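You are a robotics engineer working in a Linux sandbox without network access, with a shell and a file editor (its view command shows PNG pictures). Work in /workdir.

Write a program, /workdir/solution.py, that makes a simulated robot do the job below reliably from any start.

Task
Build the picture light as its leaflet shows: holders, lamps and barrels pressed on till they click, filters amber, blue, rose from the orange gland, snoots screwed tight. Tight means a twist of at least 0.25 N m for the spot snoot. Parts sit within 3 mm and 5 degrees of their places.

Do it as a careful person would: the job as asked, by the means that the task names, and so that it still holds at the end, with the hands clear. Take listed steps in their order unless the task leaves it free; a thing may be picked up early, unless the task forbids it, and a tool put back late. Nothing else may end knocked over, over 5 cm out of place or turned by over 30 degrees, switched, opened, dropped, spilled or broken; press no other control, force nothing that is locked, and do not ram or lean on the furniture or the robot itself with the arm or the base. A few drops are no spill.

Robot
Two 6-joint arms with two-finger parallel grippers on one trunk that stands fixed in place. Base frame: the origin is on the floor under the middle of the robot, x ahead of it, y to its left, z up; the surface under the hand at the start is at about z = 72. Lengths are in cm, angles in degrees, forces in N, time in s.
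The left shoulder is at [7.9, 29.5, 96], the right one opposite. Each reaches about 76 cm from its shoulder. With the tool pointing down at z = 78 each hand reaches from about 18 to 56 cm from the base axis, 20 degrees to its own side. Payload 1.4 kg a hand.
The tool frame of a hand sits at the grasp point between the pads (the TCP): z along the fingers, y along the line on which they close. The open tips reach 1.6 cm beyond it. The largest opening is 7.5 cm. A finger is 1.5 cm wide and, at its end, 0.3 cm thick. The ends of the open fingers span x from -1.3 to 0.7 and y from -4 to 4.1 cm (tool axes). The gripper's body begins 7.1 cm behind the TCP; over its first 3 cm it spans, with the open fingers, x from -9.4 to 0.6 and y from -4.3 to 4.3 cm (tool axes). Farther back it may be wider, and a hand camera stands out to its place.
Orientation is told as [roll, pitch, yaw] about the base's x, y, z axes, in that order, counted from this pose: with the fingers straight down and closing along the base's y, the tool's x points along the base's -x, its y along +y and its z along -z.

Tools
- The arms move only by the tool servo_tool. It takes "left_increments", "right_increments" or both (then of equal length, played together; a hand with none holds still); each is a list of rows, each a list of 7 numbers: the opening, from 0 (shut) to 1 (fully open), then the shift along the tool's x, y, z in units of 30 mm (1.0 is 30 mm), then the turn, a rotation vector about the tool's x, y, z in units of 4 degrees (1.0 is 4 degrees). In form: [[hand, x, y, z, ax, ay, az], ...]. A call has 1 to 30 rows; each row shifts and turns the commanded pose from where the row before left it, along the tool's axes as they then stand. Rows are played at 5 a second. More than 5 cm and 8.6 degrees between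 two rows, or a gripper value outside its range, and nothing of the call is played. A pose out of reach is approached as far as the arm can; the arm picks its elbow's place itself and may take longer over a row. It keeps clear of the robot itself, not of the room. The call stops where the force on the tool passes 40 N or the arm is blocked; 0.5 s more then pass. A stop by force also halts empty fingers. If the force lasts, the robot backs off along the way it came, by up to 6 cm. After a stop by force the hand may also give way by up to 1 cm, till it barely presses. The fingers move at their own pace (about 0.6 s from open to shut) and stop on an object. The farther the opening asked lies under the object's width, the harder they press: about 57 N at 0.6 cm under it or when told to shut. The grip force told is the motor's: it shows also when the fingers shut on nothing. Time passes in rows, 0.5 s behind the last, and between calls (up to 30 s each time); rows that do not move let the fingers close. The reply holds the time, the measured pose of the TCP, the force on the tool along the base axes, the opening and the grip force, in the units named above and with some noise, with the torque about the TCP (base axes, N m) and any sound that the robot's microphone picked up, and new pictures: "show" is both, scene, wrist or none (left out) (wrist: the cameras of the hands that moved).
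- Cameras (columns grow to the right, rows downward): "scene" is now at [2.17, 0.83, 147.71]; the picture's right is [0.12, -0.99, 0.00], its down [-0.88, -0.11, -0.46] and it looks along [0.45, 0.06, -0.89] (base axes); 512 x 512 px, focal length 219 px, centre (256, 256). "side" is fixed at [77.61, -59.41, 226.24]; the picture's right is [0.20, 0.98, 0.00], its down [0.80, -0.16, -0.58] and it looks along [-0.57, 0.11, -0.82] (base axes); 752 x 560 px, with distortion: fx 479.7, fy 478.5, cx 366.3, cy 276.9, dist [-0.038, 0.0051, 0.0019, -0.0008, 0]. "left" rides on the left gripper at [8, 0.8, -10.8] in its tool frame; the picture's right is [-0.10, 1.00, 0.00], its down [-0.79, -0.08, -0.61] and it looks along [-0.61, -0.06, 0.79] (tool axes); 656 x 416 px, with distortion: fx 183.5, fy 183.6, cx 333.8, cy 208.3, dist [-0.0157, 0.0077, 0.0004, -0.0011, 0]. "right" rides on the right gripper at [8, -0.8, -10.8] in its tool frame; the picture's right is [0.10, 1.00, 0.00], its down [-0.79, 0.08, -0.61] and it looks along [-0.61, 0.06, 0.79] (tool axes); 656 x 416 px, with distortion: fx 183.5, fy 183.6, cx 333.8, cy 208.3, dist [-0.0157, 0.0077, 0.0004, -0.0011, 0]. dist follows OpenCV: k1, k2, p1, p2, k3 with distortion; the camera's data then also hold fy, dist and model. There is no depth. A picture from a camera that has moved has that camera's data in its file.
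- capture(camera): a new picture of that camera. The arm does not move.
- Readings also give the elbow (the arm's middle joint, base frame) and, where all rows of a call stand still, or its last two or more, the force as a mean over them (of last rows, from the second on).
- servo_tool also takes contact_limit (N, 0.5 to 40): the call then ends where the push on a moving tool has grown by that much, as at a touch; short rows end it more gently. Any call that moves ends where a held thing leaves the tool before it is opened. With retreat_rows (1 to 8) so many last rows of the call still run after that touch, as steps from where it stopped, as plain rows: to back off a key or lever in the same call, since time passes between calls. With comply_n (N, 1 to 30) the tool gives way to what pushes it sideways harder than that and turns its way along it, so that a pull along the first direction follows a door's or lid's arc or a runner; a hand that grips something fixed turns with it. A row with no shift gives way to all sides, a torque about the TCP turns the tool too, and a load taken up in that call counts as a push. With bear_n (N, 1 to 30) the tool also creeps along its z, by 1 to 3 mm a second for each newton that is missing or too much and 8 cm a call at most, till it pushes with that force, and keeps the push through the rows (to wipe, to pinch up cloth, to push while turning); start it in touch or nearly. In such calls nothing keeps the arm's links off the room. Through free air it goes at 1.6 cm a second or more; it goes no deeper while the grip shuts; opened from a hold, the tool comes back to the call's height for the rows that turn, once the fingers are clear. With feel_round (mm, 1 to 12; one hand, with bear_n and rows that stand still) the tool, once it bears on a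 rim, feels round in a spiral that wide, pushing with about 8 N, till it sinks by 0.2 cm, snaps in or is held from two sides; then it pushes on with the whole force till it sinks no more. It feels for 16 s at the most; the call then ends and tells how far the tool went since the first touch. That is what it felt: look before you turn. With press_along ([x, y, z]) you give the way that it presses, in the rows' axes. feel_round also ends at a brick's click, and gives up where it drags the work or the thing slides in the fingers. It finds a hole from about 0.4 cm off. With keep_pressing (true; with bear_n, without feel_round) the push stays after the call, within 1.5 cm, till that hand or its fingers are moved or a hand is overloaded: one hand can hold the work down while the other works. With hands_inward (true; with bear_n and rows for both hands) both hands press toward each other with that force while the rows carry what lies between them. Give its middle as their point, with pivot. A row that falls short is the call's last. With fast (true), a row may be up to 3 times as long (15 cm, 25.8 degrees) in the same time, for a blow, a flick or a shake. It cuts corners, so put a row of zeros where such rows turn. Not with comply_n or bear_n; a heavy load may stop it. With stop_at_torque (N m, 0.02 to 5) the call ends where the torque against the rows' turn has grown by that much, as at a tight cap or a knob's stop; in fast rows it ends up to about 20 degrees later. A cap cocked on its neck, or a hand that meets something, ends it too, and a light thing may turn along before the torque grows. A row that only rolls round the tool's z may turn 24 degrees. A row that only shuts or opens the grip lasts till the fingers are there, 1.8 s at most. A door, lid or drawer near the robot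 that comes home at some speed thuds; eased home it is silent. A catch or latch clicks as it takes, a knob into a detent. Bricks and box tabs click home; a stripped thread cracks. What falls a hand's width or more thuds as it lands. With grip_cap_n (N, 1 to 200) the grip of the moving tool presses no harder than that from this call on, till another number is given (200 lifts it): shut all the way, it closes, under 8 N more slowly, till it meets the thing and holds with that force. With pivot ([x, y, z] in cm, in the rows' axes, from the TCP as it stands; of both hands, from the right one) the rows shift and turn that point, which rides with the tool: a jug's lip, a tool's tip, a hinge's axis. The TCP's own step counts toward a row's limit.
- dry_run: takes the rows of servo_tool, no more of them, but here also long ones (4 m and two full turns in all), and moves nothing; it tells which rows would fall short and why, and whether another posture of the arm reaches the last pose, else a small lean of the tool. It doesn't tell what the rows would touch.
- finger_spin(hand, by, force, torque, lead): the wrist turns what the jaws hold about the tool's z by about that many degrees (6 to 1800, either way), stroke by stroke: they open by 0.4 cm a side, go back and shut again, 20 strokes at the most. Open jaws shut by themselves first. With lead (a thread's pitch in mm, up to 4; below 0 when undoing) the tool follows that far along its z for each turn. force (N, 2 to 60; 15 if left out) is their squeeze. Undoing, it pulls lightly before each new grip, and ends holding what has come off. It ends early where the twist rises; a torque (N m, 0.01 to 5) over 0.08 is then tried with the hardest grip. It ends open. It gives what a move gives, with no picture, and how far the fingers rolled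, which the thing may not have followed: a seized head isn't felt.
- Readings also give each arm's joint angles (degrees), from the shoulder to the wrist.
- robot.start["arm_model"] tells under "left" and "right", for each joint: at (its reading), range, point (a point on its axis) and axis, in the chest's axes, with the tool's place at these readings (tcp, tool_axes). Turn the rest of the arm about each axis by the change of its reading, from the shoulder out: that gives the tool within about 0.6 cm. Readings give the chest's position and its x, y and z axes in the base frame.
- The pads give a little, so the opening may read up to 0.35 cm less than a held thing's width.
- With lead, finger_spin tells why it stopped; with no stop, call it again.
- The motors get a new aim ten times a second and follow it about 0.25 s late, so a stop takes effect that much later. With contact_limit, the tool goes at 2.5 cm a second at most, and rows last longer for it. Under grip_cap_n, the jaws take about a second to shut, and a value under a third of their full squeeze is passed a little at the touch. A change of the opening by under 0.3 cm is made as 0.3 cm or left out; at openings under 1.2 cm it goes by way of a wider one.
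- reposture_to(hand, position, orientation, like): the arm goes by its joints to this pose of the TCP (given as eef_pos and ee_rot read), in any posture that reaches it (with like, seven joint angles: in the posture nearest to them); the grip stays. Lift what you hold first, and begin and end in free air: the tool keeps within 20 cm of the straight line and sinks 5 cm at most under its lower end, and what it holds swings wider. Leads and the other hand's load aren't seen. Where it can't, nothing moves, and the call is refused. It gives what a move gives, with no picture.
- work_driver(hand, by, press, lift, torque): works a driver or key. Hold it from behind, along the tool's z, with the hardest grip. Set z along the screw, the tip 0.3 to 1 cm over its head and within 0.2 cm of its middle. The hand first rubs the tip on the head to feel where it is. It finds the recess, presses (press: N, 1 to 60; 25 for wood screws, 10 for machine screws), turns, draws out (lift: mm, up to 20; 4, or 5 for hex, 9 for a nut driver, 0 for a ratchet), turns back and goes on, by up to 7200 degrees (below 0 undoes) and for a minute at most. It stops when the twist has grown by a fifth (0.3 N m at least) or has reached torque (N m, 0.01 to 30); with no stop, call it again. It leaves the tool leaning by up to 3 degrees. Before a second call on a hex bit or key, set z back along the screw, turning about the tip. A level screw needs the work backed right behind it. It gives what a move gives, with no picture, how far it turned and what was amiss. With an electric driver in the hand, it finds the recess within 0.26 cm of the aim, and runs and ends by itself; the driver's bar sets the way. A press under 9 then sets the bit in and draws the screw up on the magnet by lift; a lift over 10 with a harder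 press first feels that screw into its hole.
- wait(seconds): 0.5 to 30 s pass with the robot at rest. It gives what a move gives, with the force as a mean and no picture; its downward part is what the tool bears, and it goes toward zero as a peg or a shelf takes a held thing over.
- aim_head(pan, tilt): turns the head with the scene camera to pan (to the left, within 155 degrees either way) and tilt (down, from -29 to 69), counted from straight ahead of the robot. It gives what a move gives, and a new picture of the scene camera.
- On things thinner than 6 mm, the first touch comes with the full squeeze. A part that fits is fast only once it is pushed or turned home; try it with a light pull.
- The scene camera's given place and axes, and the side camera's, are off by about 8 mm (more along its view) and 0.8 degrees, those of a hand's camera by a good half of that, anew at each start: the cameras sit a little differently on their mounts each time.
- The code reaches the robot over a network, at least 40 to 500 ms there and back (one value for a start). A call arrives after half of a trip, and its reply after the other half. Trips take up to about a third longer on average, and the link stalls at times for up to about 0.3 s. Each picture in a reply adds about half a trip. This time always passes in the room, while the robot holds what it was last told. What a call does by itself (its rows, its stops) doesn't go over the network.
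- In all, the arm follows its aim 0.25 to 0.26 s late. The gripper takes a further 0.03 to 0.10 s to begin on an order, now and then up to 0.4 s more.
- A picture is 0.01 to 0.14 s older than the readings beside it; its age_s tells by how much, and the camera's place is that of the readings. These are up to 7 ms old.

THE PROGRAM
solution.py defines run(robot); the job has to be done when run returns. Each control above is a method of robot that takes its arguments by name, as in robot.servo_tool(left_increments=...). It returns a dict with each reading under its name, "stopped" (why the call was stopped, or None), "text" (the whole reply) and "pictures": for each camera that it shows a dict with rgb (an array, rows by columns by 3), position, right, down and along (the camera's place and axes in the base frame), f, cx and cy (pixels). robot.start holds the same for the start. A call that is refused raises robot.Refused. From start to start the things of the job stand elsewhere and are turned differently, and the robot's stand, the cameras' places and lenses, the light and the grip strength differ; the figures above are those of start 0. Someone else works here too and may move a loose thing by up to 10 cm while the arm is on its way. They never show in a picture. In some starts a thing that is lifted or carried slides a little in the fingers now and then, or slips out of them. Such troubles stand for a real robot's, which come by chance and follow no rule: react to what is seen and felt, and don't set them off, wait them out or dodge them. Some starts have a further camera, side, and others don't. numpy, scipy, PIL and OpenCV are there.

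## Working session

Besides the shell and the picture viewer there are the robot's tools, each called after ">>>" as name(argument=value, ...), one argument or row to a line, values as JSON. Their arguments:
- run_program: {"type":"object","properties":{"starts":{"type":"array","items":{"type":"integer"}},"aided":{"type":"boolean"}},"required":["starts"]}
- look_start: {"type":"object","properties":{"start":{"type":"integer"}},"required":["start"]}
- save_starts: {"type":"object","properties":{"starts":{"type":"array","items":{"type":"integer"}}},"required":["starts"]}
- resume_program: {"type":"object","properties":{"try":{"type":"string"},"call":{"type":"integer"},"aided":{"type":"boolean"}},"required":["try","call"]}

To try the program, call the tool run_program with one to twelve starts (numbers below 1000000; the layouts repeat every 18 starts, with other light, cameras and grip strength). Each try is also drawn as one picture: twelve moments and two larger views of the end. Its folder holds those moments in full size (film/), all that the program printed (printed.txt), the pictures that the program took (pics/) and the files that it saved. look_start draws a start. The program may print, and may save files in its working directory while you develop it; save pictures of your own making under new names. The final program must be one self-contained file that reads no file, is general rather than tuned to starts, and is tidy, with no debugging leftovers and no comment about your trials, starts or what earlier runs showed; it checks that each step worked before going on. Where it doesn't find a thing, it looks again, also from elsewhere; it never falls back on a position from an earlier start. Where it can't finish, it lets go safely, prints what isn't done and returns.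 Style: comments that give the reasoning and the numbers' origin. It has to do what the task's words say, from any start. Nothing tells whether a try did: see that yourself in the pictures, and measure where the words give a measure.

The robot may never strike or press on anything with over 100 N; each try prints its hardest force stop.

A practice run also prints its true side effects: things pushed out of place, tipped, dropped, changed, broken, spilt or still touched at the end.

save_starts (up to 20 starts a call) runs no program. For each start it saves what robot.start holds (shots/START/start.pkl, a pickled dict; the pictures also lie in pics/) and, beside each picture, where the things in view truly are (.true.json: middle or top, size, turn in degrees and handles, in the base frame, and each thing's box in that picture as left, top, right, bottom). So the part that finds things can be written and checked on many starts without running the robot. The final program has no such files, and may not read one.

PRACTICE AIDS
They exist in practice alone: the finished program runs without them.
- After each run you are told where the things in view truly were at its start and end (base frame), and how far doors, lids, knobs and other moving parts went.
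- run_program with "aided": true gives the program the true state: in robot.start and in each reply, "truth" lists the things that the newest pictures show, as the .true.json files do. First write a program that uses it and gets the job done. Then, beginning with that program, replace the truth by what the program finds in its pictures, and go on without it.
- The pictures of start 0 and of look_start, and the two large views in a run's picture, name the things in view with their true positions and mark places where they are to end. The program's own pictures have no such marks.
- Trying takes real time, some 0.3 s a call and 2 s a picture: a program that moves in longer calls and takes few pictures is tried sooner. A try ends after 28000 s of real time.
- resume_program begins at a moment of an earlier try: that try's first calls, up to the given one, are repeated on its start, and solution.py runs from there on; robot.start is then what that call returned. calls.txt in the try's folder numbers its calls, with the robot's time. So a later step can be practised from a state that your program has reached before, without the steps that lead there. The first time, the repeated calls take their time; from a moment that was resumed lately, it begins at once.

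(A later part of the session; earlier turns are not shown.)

View /workdir/dev/scenes0.png

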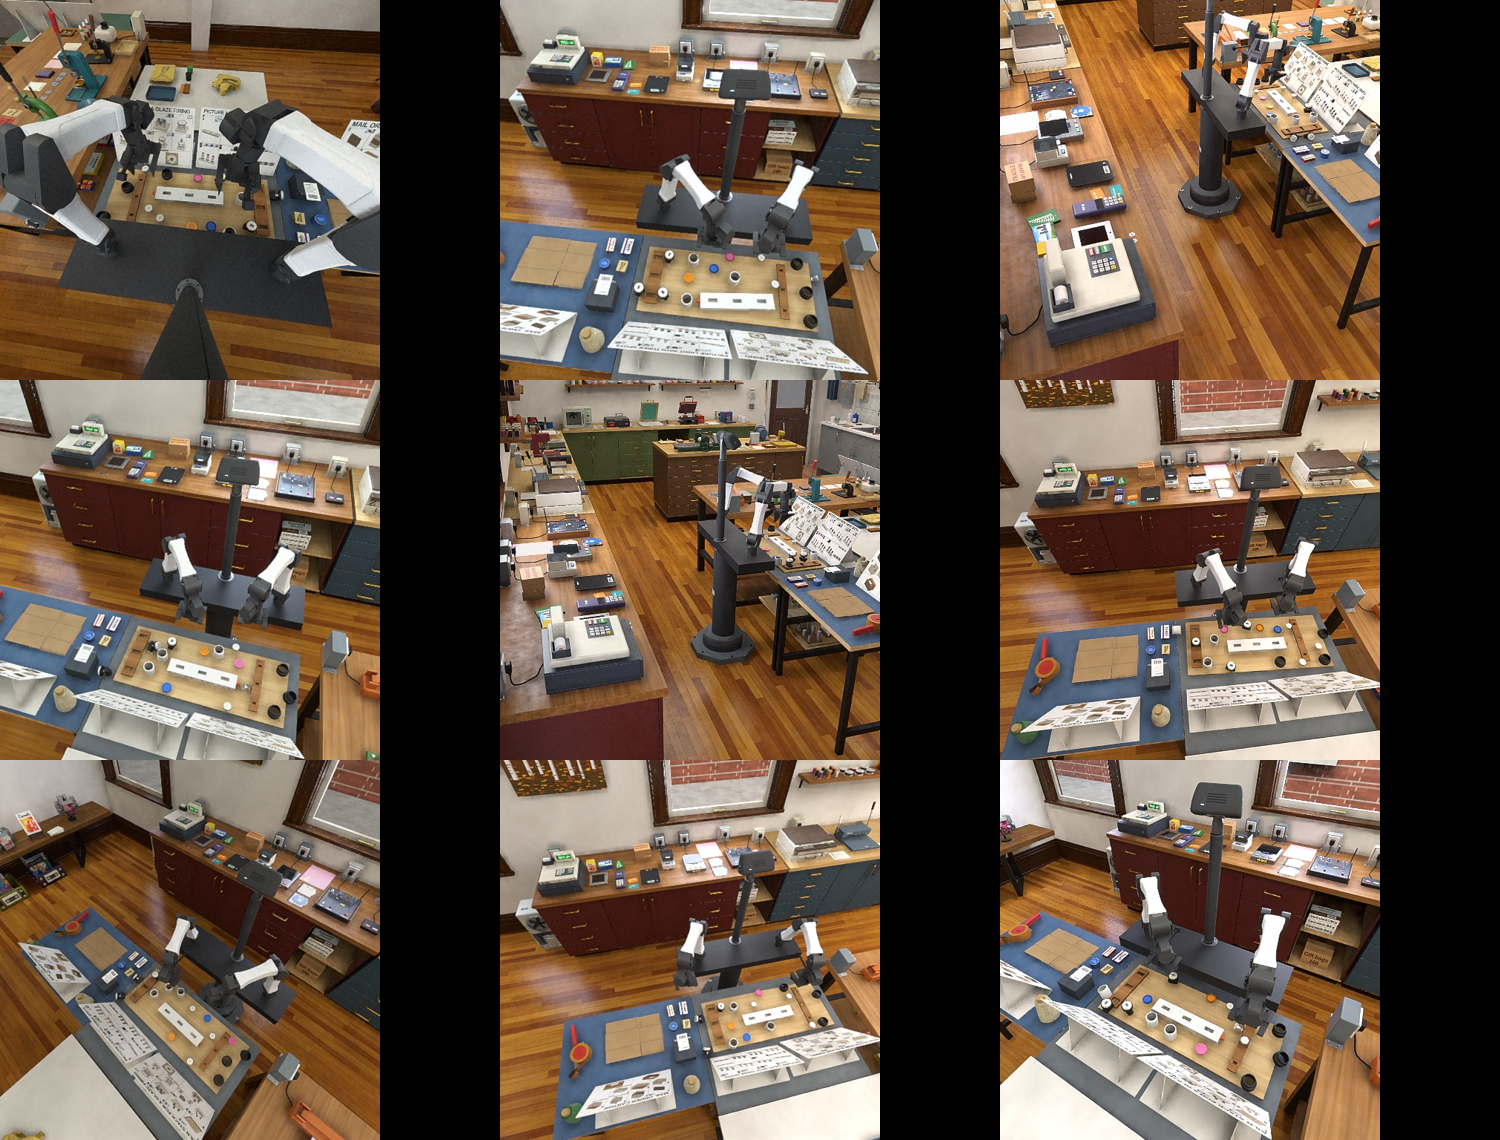

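View /workdir/dev/scenes1.png

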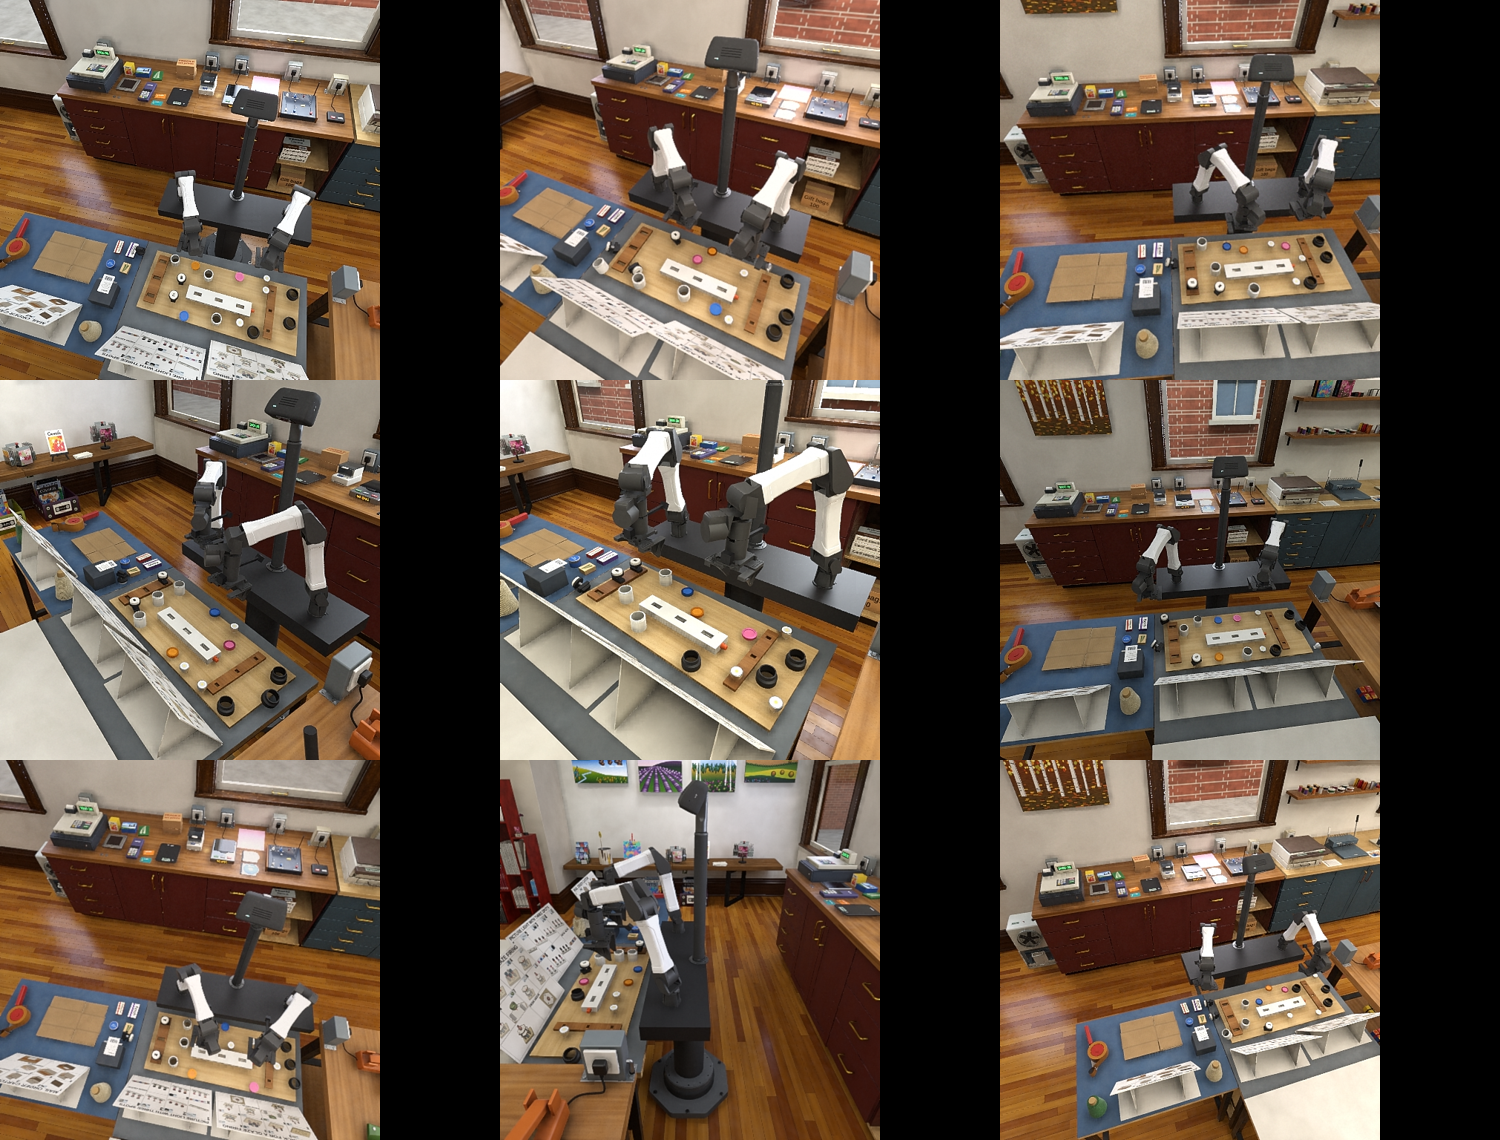

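View /workdir/runs/002_start3/pics/000_right.png

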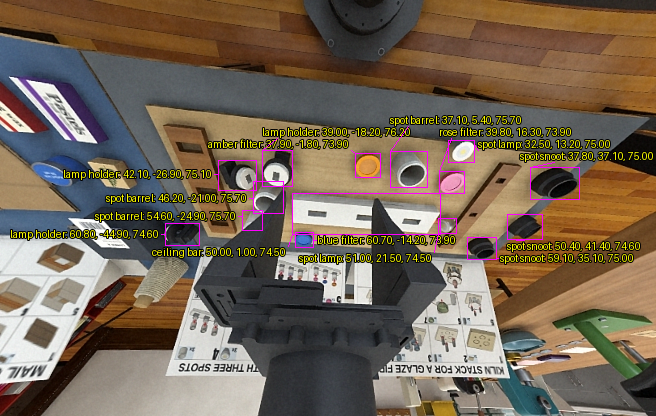

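View /workdir/runs/002_start3/pics/000_left.png

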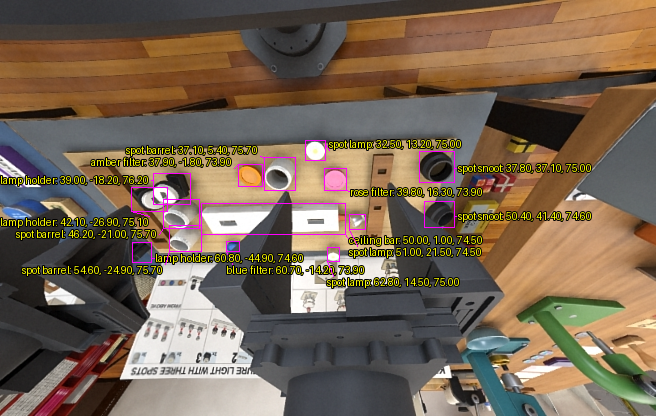

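```bash
cd /workdir; cat > dev/base0.py <<'E'
import numpy as np, time, pickle, os
from scipy.spatial.transform import Rotation as Rot
R0=np.diag([-1.,1,-1])
def rpy(r): return Rot.from_euler('xyz',r,degrees=True).as_matrix()@R0
def to_rpy(R): return Rot.from_matrix(R@R0).as_euler('xyz',degrees=True)
class Arm:
    def __init__(s,robot,side):
        s.r=robot; s.side=side; s.last=robot.start; s.p,s.R=s.read(); s.g=1.0
    def read(s):
        return np.array(s.last[s.side+'_eef_pos'],float), rpy(s.last[s.side+'_ee_rot'])
    def rows(s,p,R,g,step=3.0,astep=7.0,hold=0):
        rv=Rot.from_matrix(s.R.T@R).as_rotvec()
        n=int(max(1,np.ceil(np.linalg.norm(p-s.p)/step),np.ceil(np.degrees(np.linalg.norm(rv))/astep)))
        rows=[];Rc=s.R
        for i in range(n):
            rows.append([g,*(Rc.T@(p-s.p)/n/3),*(np.degrees(rv)/n/4)])
            Rc=Rc@Rot.from_rotvec(rv/n).as_matrix()
        rows+=[[g,0,0,0,0,0,0]]*hold
        return [[float(x) for x in r] for r in rows]
    def go(s,p=None,R=None,g=None,step=3.0,astep=7.0,hold=0,show='none',**kw):
        p=s.p if p is None else np.array(p,float); R=s.R if R is None else R; g=s.g if g is None else g
        rows=s.rows(p,R,g,step,astep,hold)
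        while rows:
            c,rows=rows[:30],rows[30:]
            s.last=s.r.servo_tool(**{s.side+'_increments':c},show=show if not rows else 'none',**kw)
            if s.last['stopped']: print('STOP',s.last['stopped']); break
        s.p,s.R,s.g=p,R,g
        q,Q=s.read()
        print(s.side,'cmd',np.round(p,2),np.round(to_rpy(R),1),'err',np.round(q-p,2),np.round(np.degrees(Rot.from_matrix(Q@R.T).as_rotvec()),1),'F',s.last[s.side+'_contact_force'],'w',s.last[s.side+'_width'],'t',s.last['time_s'])
        return s.last
E
cat dev/base0.py > solution.py; cat >> solution.py <<'E'
def run(robot):
    print(os.getcwd(), os.listdir('.'), os.cpu_count(), os.path.exists('/workdir/dev'))
    print([m for m in dir(robot) if not m.startswith('_')])
    L=Arm(robot,'left'); Rr=Arm(robot,'right')
    L.go([30,35,100],rpy([0,0,0]))
    r=Rr.go([45,-15,100],rpy([0,-50,0]),show='wrist',hold=2)
    print(r['text'])
    Rr.go([52,-22,100],rpy([0,-60,0]),show='wrist',hold=2)
    Rr.go([52,-5,100],rpy([0,-60,0]),show='wrist',hold=2)
    Rr.go([50,-22,90],rpy([0,-50,0]),show='wrist',hold=2)
    Rr.go([50,-5,90],rpy([0,-50,0]),show='wrist',hold=2)
    Rr.go([40,-15,95],rpy([0,0,0]),show='wrist',hold=2)
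    for p in ([40,5,82],[40,-5,82],[48,-10,84],[42,-38,84],[38,-20,84],[24,-23,84],[24,-3,82]):
        Rr.go(p,rpy([0,0,0]),show='wrist',hold=2)
    Rr.go([30,-25,100])
    for p in ([38,20,82],[28,22,82],[38,36,82],[48,22,82]):
        L.go(p,rpy([0,0,0]),show='wrist',hold=2)
    L.go([30,35,100])
E
```

```text
(no output)
```

>>> run_program(
  starts=[0],
  aided=true,
)

```text
start 0: the program ran to its end; ended at 48 s after 20 calls; force stops 0; side effects: none; picture: runs/003_start0/film.png
truly, at the start (base frame, cm): ceiling bar middle [34.9, 5.8, 74.5], turned -89.0 degrees; amber filter middle [19.8, 2.1, 73.9], turned -14.0 degrees; blue filter middle [21.2, -6.7, 73.9], turned 89.0 degrees; rose filter middle [45.9, 1.7, 73.9], turned -91.0 degrees; lamp holder middle [22.2, -23.4, 76.2], turned -104.0 degrees; spot lamp middle [47.1, 29.6, 75.0], turned 62.0 degrees; spot barrel middle [18.5, -14.5, 75.7], turned 82.0 degrees; spot snoot middle [19.5, 43.2, 75.0], turned 11.0 degrees; lamp holder middle [45.6, -9.6, 76.2], turned -64.0 degrees; spot lamp middle [25.7, 22.6, 75.0], turned 7.0 degrees; spot barrel middle [35.8, -20.1, 75.7], turned 172.0 degrees; spot snoot middle [46.1, 18.2, 75.0], turned 43.0 degrees; lamp holder middle [40.8, -38.0, 73.9], turned 178.0 degrees; spot lamp middle [21.7, 16.5, 75.0], turned 169.0 degrees; spot barrel middle [46.1, -23.7, 75.7], turned -113.0 degrees; spot snoot middle [36.0, 36.7, 75.0], turned 105.0 degrees
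truly, at the end (base frame, cm): ceiling bar middle [34.9, 5.8, 74.5], turned -89.0 degrees; amber filter middle [19.8, 2.1, 73.9], turned -14.0 degrees; blue filter middle [21.2, -6.7, 73.9], turned 89.0 degrees; rose filter middle [45.9, 1.7, 73.9], turned -91.0 degrees; lamp holder middle [22.2, -23.4, 76.2], turned -104.0 degrees; spot lamp middle [47.1, 29.6, 75.0], turned 62.0 degrees; spot barrel middle [18.5, -14.5, 75.7], turned 82.0 degrees; spot snoot middle [19.5, 43.2, 75.0], turned 11.0 degrees; lamp holder middle [45.6, -9.6, 76.2], turned -64.0 degrees; spot lamp middle [25.7, 22.6, 75.0], turned 7.0 degrees; spot barrel middle [35.8, -20.1, 75.7], turned 172.0 degrees; spot snoot middle [46.1, 18.2, 75.0], turned 43.0 degrees; lamp holder middle [40.8, -38.0, 73.9], turned 178.0 degrees; spot lamp middle [21.7, 16.5, 75.0], turned 169.0 degrees; spot barrel middle [46.1, -23.7, 75.7], turned -113.0 degrees; spot snoot middle [36.0, 36.7, 75.0], turned 105.0 degrees
t_eef_pos: [44.92, -14.59, 99.6]
right_ee_rot: [0.6, -48.6, -0.2]
right_contact_force: [3.1, 2.4, 2.3]
right_mean force: [3.5, 2.44, 1.79]
right_torque: [0.02, 0.12, 0.01]
right_width: 7.5
right_grip_force: 0.0
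right_joint angles: [27.5, 1.8, 0.0, 109.4, 23.5, 109.8, 19.1]
right_elbow: [8.49, -28.69, 122.4]
right joints allow a turn about the tool's z of: [100.0, -140.0]
chest position: [0.01, 0.0, 96.03]
chest axes: [[1.0, 0.0, 0.0], [0.0, 1.0, 0.0], [0.0, 0.0, 1.0]]
head pan, tilt: [7.0, 62.8]
right cmd [ 52. -22. 100.] [  0. -60.   0.] err [-0.08  0.06  1.04] [ 0.2 -0.7 -0.6] F [0.9, 0.3, 2.8] w 7.5 t 6.2
right cmd [ 52.  -5. 100.] [  0. -60.   0.] err [-0.19 -0.1   0.18] [ 0.3 -0.4  0.9] F [-5.4, -3.5, -2.5] w 7.5 t 8.5
right cmd [ 50. -22.  90.] [  0. -50.   0.] err [-0.05 -0.05 -0.67] [-0.3  1.3 -0.7] F [3.8, 1.5, -0.1] w 7.5 t 11.0
right cmd [50. -5. 90.] [  0. -50.   0.] err [-0.28 -0.05  0.42] [ 0.4 -0.4  0.9] F [-4.5, -3.5, -0.4] w 7.5 t 13.3
right cmd [ 40. -15.  95.] [0. 0. 0.] err [-0.11 -0.06  0.37] [-0.3 -1.  -0.4] F [-6.1, -2.8, -2.1] w 7.5 t 16.0
right cmd [40.  5. 82.] [0. 0. 0.] err [ 0.16 -0.2   0.57] [ 0.3 -1.   0.6] F [-7.6, -6.3, -0.9] w 7.5 t 18.8
right cmd [40. -5. 82.] [0. 0. 0.] err [-0.2  -0.2  -0.92] [-1.3  1.  -0.6] F [6.1, 3.5, -0.9] w 7.5 t 20.7
right cmd [ 48. -10.  84.] [0. 0. 0.] err [ 0.21 -0.05  0.67] [-0.  -1.5 -0.6] F [-7.2, -4.1, -0.5] w 7.5 t 22.6
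right cmd [ 42. -38.  84.] [0. 0. 0.] err [-0.19 -0.06 -0.52] [-0.3  1.4 -0.7] F [5.5, -0.4, 0.2] w 7.5 t 25.7
right cmd [ 38. -20.  84.] [0. 0. 0.] err [-0.17 -0.27 -0.45] [-0.5  1.1  0.6] F [4.5, 0.9, 0.2] w 7.5 t 28.3
right cmd [ 24. -23.  84.] [0. 0. 0.] err [ 0.09 -0.2  -0.02] [-0.4  0.7  0.2] F [2.5, 0.2, -1.0] w 7.5 t 30.4
right cmd [24. -3. 82.] [0. 0. 0.] err [-0.06 -0.25  0.3 ] [ 0.7 -0.4  0.4] F [-2.5, -3.8, 0.1] w 7.5 t 32.9
right cmd [ 30. -25. 100.] [0. 0. 0.] err [ 0.34  0.37 -0.78] [-0.2 -0.3 -1.6] F [-0.8, 0.6, -1.8] w 7.5 t 35.6
left cmd [38. 20. 82.] [0. 0. 0.] err [-0.48  0.37  0.29] [ 0.1  0.6 -0.1] F [-3.9, 1.6, 0.6] w 7.5 t 38.4
left cmd [28. 22. 82.] [0. 0. 0.] err [ 0.06  0.14 -0.13] [ 0.2  1.  -0. ] F [4.8, 0.3, -0.9] w 7.5 t 40.5
left cmd [38. 36. 82.] [0. 0. 0.] err [-0.11 -0.14  0.19] [ 0.4 -0.4  0.3] F [-3.7, -2.0, 0.2] w 7.5 t 42.8
left cmd [48. 22. 82.] [0. 0. 0.] err [0.03 0.24 0.41] [-0.1 -0.7 -0.3] F [-6.4, 1.3, 0.1] w 7.5 t 45.2
left cmd [ 30.  35. 100.] [0. 0. 0.] err [ 0.85  0.02 -0.3 ] [ 0.4 -0.7  1. ] F [1.5, -0.6, 0.0] w 7.5 t 47.8
```

```bash
cd /workdir; ls runs/003_start0 runs/003_start0/pics runs/003_start0/film; head -30 runs/003_start0/printed.txt; head runs/003_start0/calls.txt
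```

```text
runs/003_start0:
calls.txt
film
film.png
pics
printed.txt
solution.py

runs/003_start0/film:
00_0s.png
01_6s.png
02_6s.png
03_13s.png
04_19s.png
05_26s.png
06_26s.png
07_33s.png
08_38s.png
09_45s.png
10_45s.png
11_48s.png

runs/003_start0/pics:
000_left.json
000_left.png
000_right.json
000_right.png
000_scene.json
000_scene.png
000_side.json
000_side.png
002_right.json
002_right.png
003_right.json
003_right.png
005_right.json
005_right.png
006_right.json
006_right.png
007_right.json
007_right.png
009_right.json
009_right.png
010_right.json
010_right.png
012_right.json
012_right.png
013_right.json
013_right.png
014_right.json
014_right.png
016_right.json
016_right.png
017_right.json
017_right.png
018_right.json
018_right.png
021_left.json
021_left.png
023_left.json
023_left.png
024_left.json
024_left.png
025_left.json
025_left.png
/workdir/runs/003_start0 ['.link', 'solution.py', 'printed.txt', 'pics'] 2 True
['Refused', 'start']
left cmd [ 30.  35. 100.] [0. 0. 0.] err [ 0.05 -0.06 -0.85] [0.4 1.1 1.7] F [0.2, -1.1, -1.8] w 7.5 t 1.6
right cmd [ 45. -15. 100.] [  0. -50.   0.] err [-0.08  0.41 -0.4 ] [0.4 1.4 0.3] F [3.1, 2.4, 2.3] w 7.5 t 4.3
time_s: 4.3
left_eef_pos: [29.86, 35.06, 99.26]
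left_ee_rot: [0.1, 1.6, 0.3]
left_contact_force: [-0.6, 0.3, -2.4]
left_mean force: [-0.18, -0.77, -2.76]
left_torque: [0.05, -0.04, 0.02]
left_width: 7.5
left_grip_force: 0.0
left_joint angles: [-10.0, 4.6, 0.0, 97.2, 79.7, 90.4, -9.7]
left_elbow: [10.01, 30.7, 122.29]
right_eef_pos: [44.92, -14.59, 99.6]
right_ee_rot: [0.6, -48.6, -0.2]
right_contact_force: [3.1, 2.4, 2.3]
right_mean force: [3.5, 2.44, 1.79]
right_torque: [0.02, 0.12, 0.01]
right_width: 7.5
right_grip_force: 0.0
right_joint angles: [27.5, 1.8, 0.0, 109.4, 23.5, 109.8, 19.1]
right_elbow: [8.49, -28.69, 122.4]
right joints allow a turn about the tool's z of: [100.0, -140.0]
chest position: [0.01, 0.0, 96.03]
chest axes: [[1.0, 0.0, 0.0], [0.0, 1.0, 0.0], [0.0, 0.0, 1.0]]
head pan, tilt: [7.0, 62.8]
right cmd [ 52. -22. 100.] [  0. -60.   0.] err [-0.08  0.06  1.04] [ 0.2 -0.7 -0.6] F [0.9, 0.3, 2.8] w 7.5 t 6.2
right cmd [ 52.  -5. 100.] [  0. -60.   0.] err [-0.19 -0.1   0.18] [ 0.3 -0.4  0.9] F [-5.4, -3.5, -2.5] w 7.5 t 8.5
right cmd [ 50. -22.  90.] [  0. -50.   0.] err [-0.05 -0.05 -0.67] [-0.3  1.3 -0.7] F [3.8, 1.5, -0.1] w 7.5 t 11.0
1 1.6 s servo_tool
2 4.3 s servo_tool
3 6.2 s servo_tool
4 8.5 s servo_tool
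5 11.0 s servo_tool
6 13.3 s servo_tool
7 16.0 s servo_tool
8 18.8 s servo_tool
9 20.7 s servo_tool
10 22.6 s servo_tool
```

View /workdir/runs/003_start0/film.png

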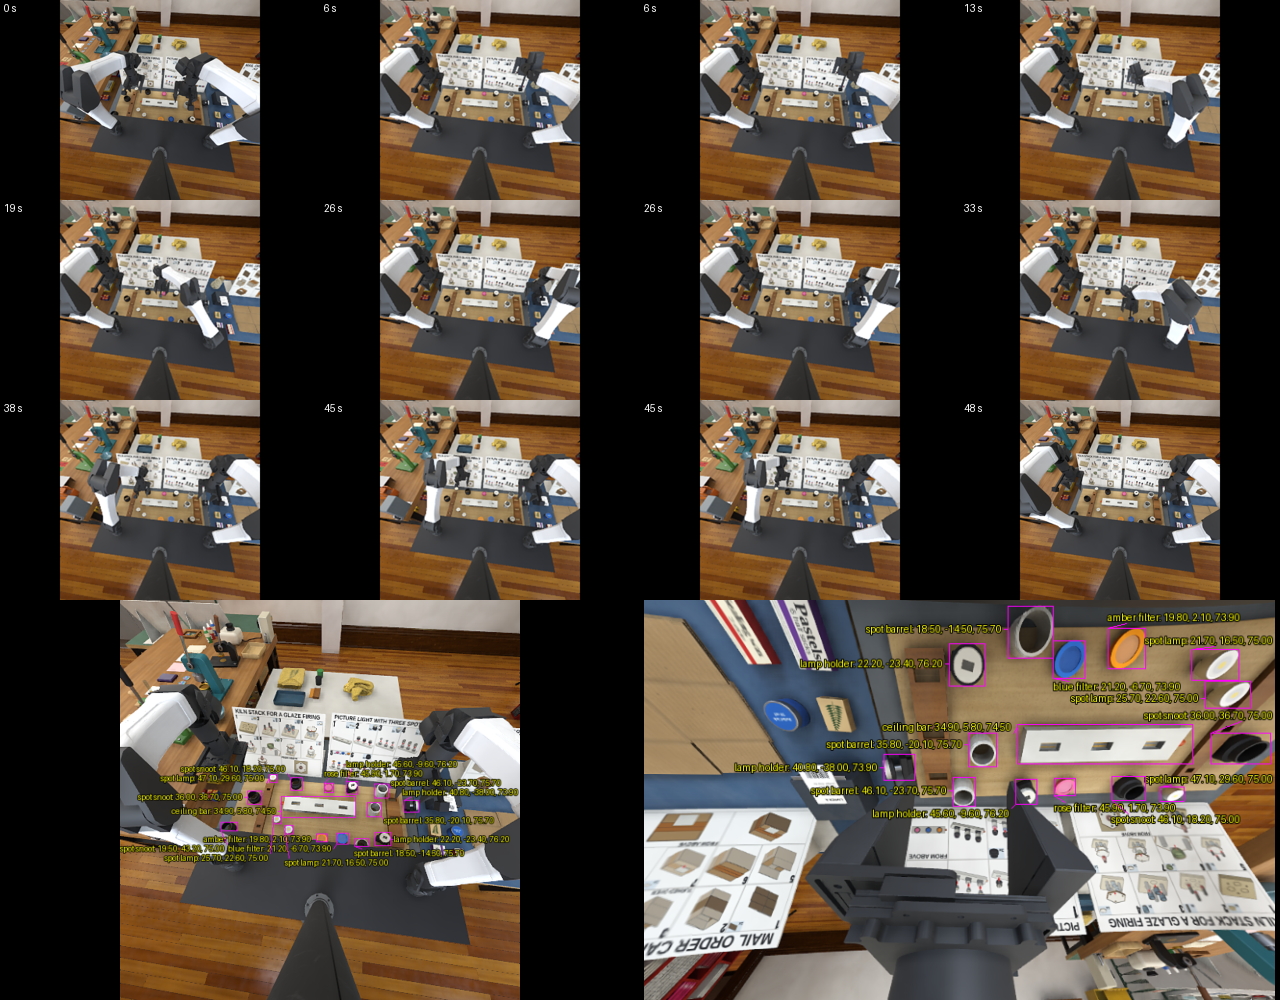

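```bash
cd /workdir; cat > dev/mont.py <<'E'
import sys
from PIL import Image, ImageDraw
# mont.py out cols scale crop(x0,y0,x1,y1|-) rot files...
out,cols,scale,crop,rot=sys.argv[1:6]; cols=int(cols); scale=float(scale)
ims=[]
for f in sys.argv[6:]:
    im=Image.open(f).convert('RGB')
    if crop!='-': im=im.crop(tuple(int(x) for x in crop.split(',')))
    if rot=='1': im=im.rotate(180)
    im=im.resize((int(im.width*scale),int(im.height*scale)),Image.LANCZOS)
    ImageDraw.Draw(im).text((3,3),f.split('/')[-1],fill=(0,255,0)); ims.append(im)
w=max(i.width for i in ims);h=max(i.height for i in ims)
W=Image.new('RGB',(w*cols,h*((len(ims)+cols-1)//cols)))
for i,im in enumerate(ims): W.paste(im,((i%cols)*w,(i//cols)*h))
W.save(out)
E
P=runs/003_start0/pics; python3 dev/mont.py dev/m.png 2 1.2 - 1 $P/002_right.png $P/003_right.png $P/005_right.png $P/006_right.png
```

```text
(no output)
```

View /workdir/dev/m.png

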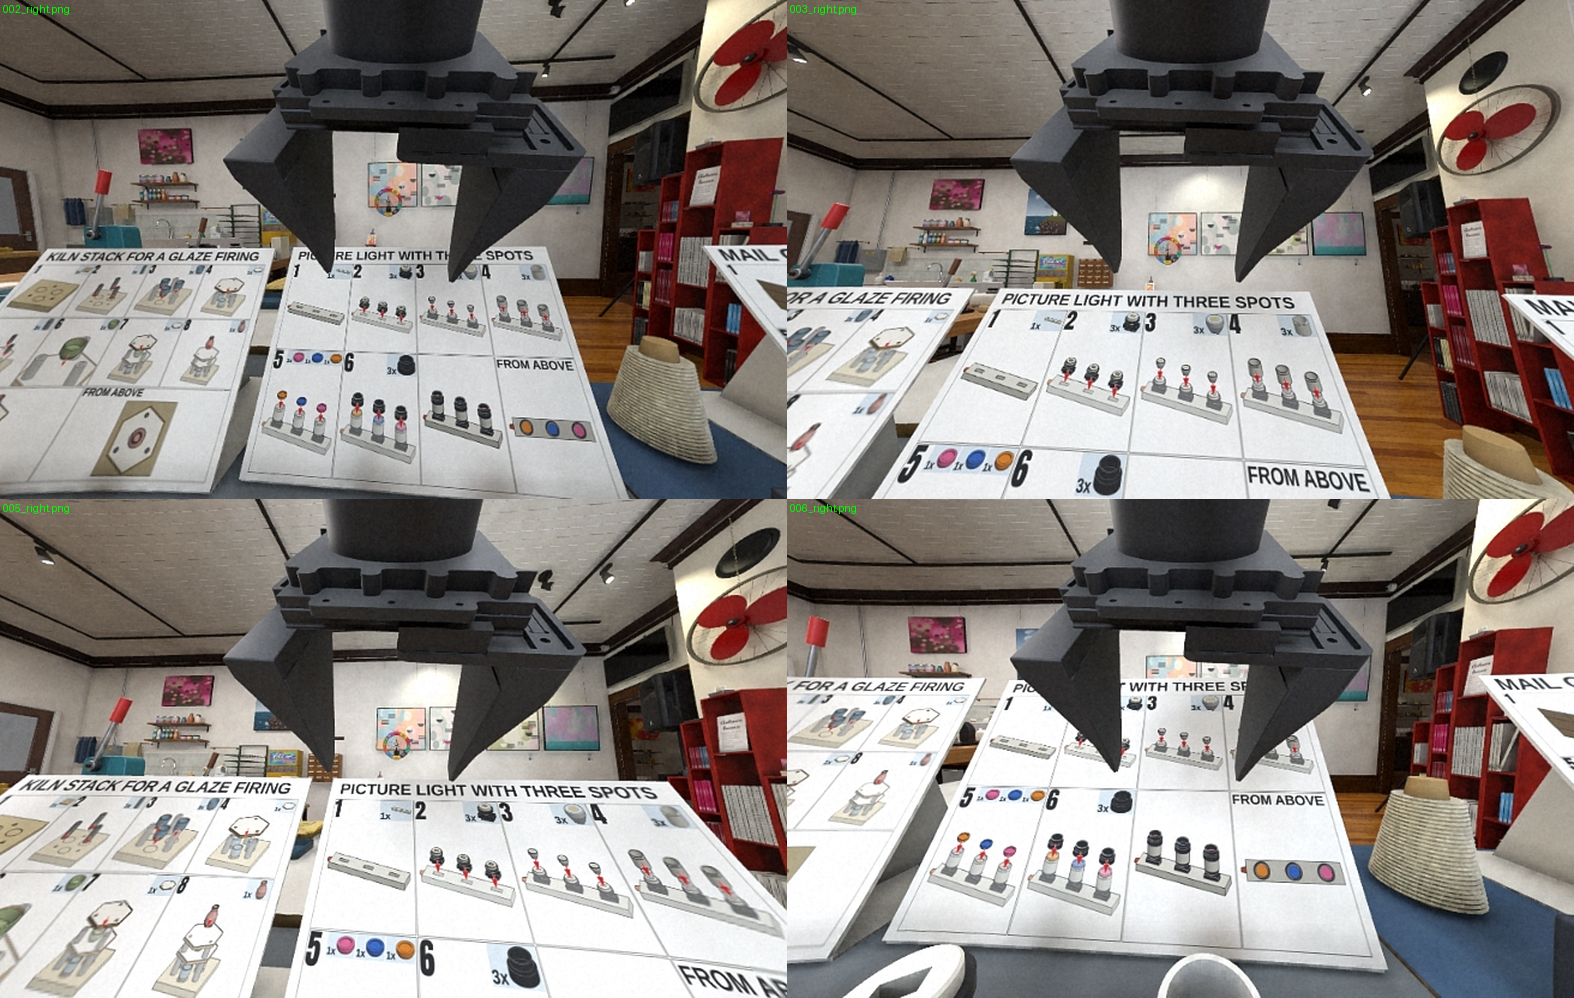

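```bash
cd /workdir; P=runs/003_start0/pics; python3 dev/mont.py dev/m.png 2 1.5 70,0,600,260 0 $P/009_right.png $P/010_right.png $P/012_right.png $P/013_right.png $P/014_right.png $P/016_right.png;  python3 dev/mont.py dev/m2.png 2 1.5 70,0,600,260 0 $P/017_right.png $P/021_left.png $P/023_left.png $P/024_left.png $P/025_left.png
```

```text
(no output)
```

View /workdir/dev/m.png

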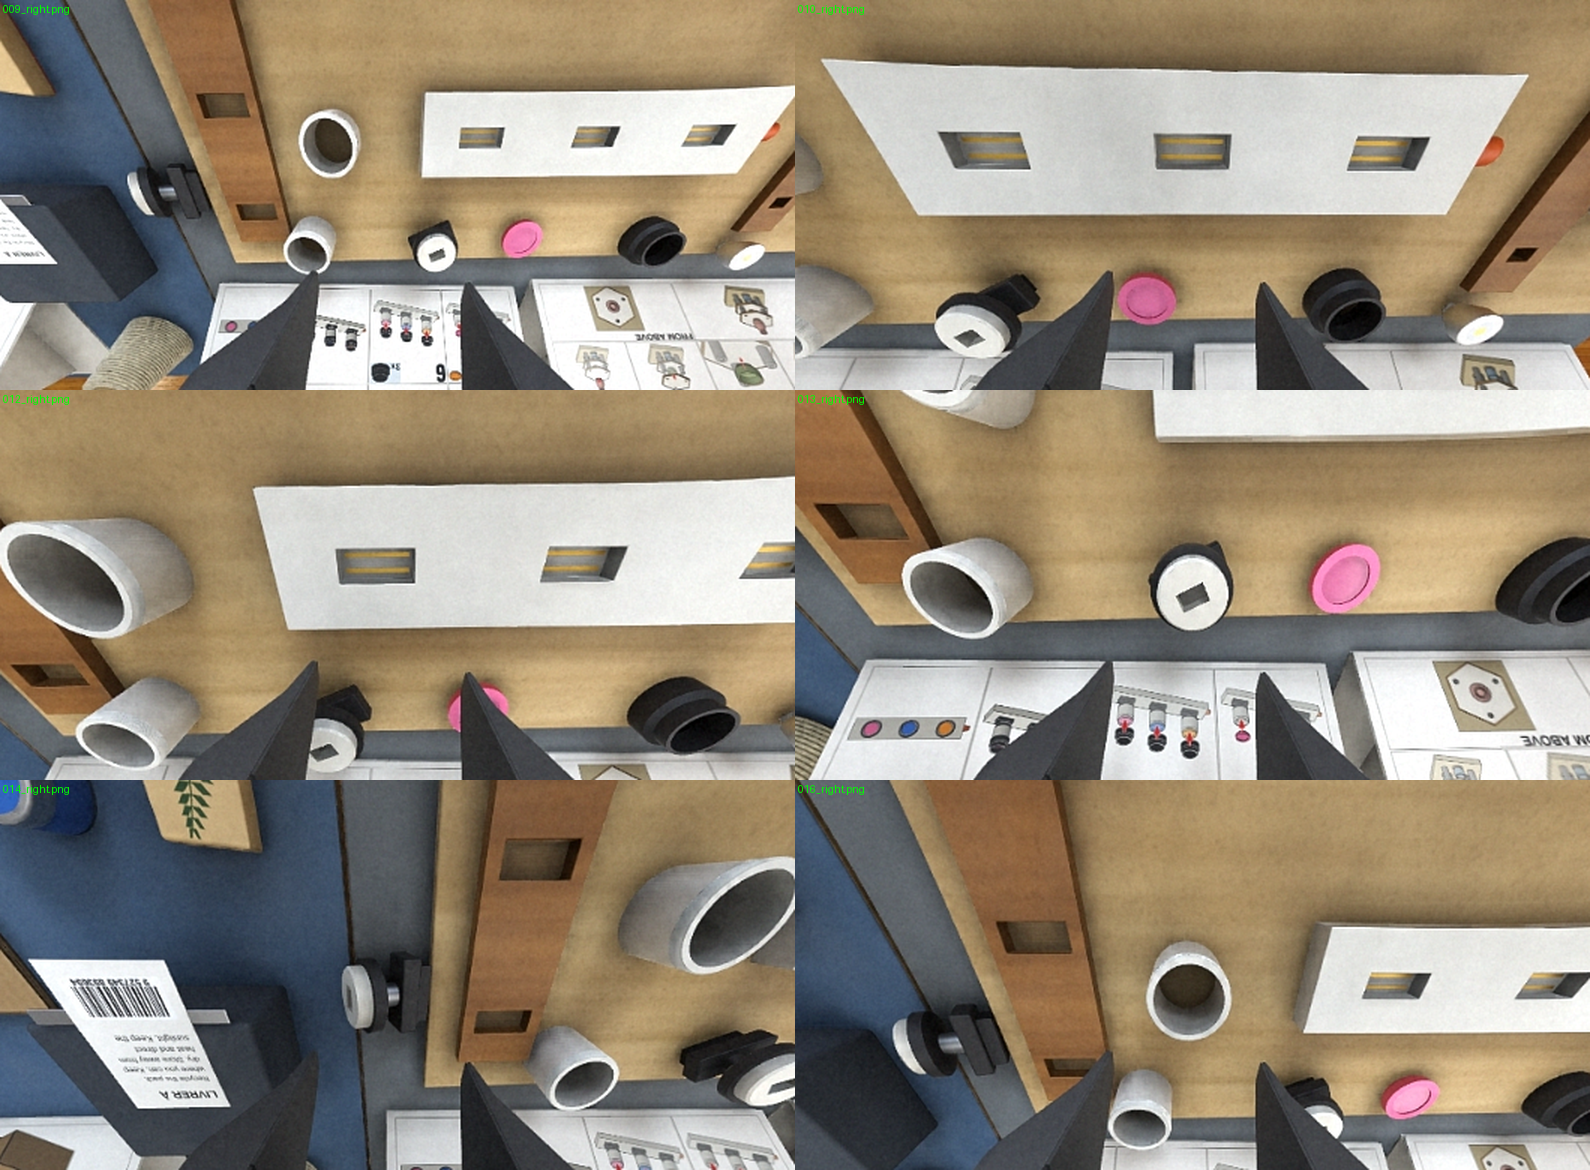

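View /workdir/dev/m2.png

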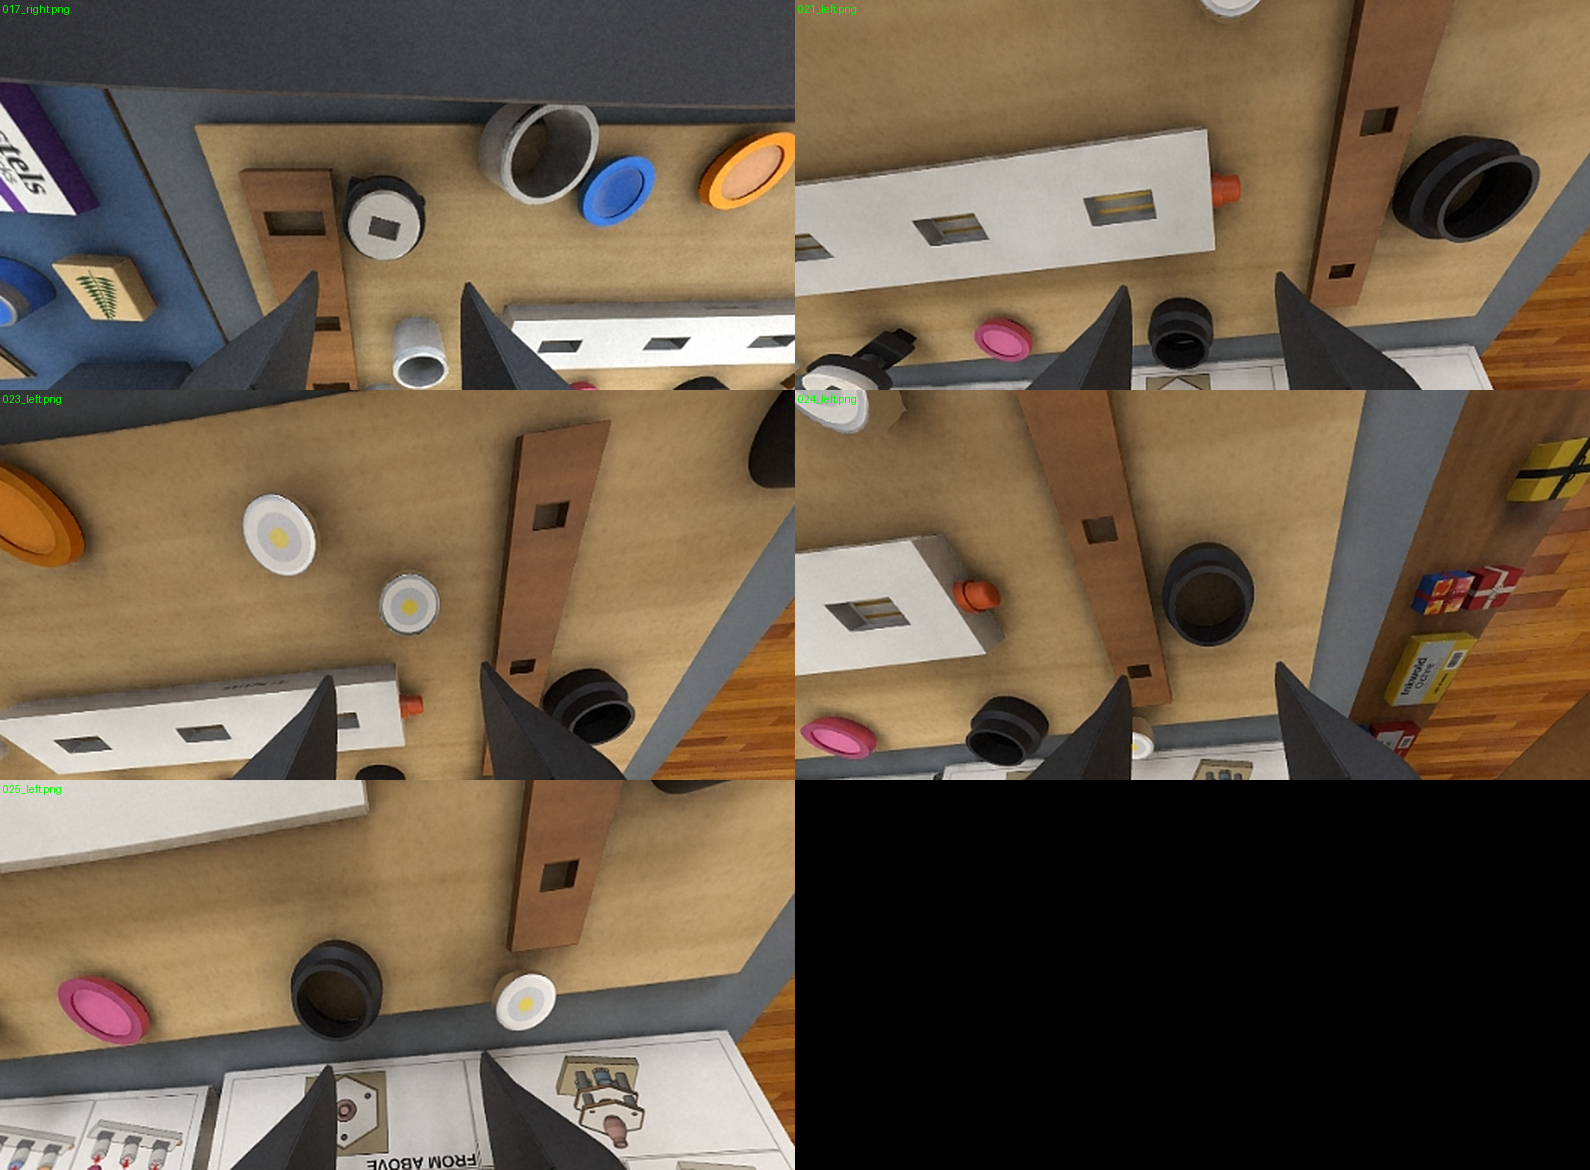

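>>> save_starts(
  starts=[18,19,21,27,36,37,39,45],
)

```text
shots/18: start.pkl, pics/000_scene.true.json, pics/000_right.true.json, pics/000_left.true.json, pics/000_side.true.json
shots/19: start.pkl, pics/000_scene.true.json, pics/000_right.true.json, pics/000_left.true.json, pics/000_side.true.json
shots/21: start.pkl, pics/000_scene.true.json, pics/000_right.true.json, pics/000_left.true.json, pics/000_side.true.json
shots/27: start.pkl, pics/000_scene.true.json, pics/000_right.true.json, pics/000_left.true.json, pics/000_side.true.json
shots/36: start.pkl, pics/000_scene.true.json, pics/000_right.true.json, pics/000_left.true.json, pics/000_side.true.json
shots/37: start.pkl, pics/000_scene.true.json, pics/000_right.true.json, pics/000_left.true.json, pics/000_side.true.json
shots/39: start.pkl, pics/000_scene.true.json, pics/000_right.true.json, pics/000_left.true.json, pics/000_side.true.json
shots/45: start.pkl, pics/000_scene.true.json, pics/000_right.true.json, pics/000_left.true.json, pics/000_side.true.json
```

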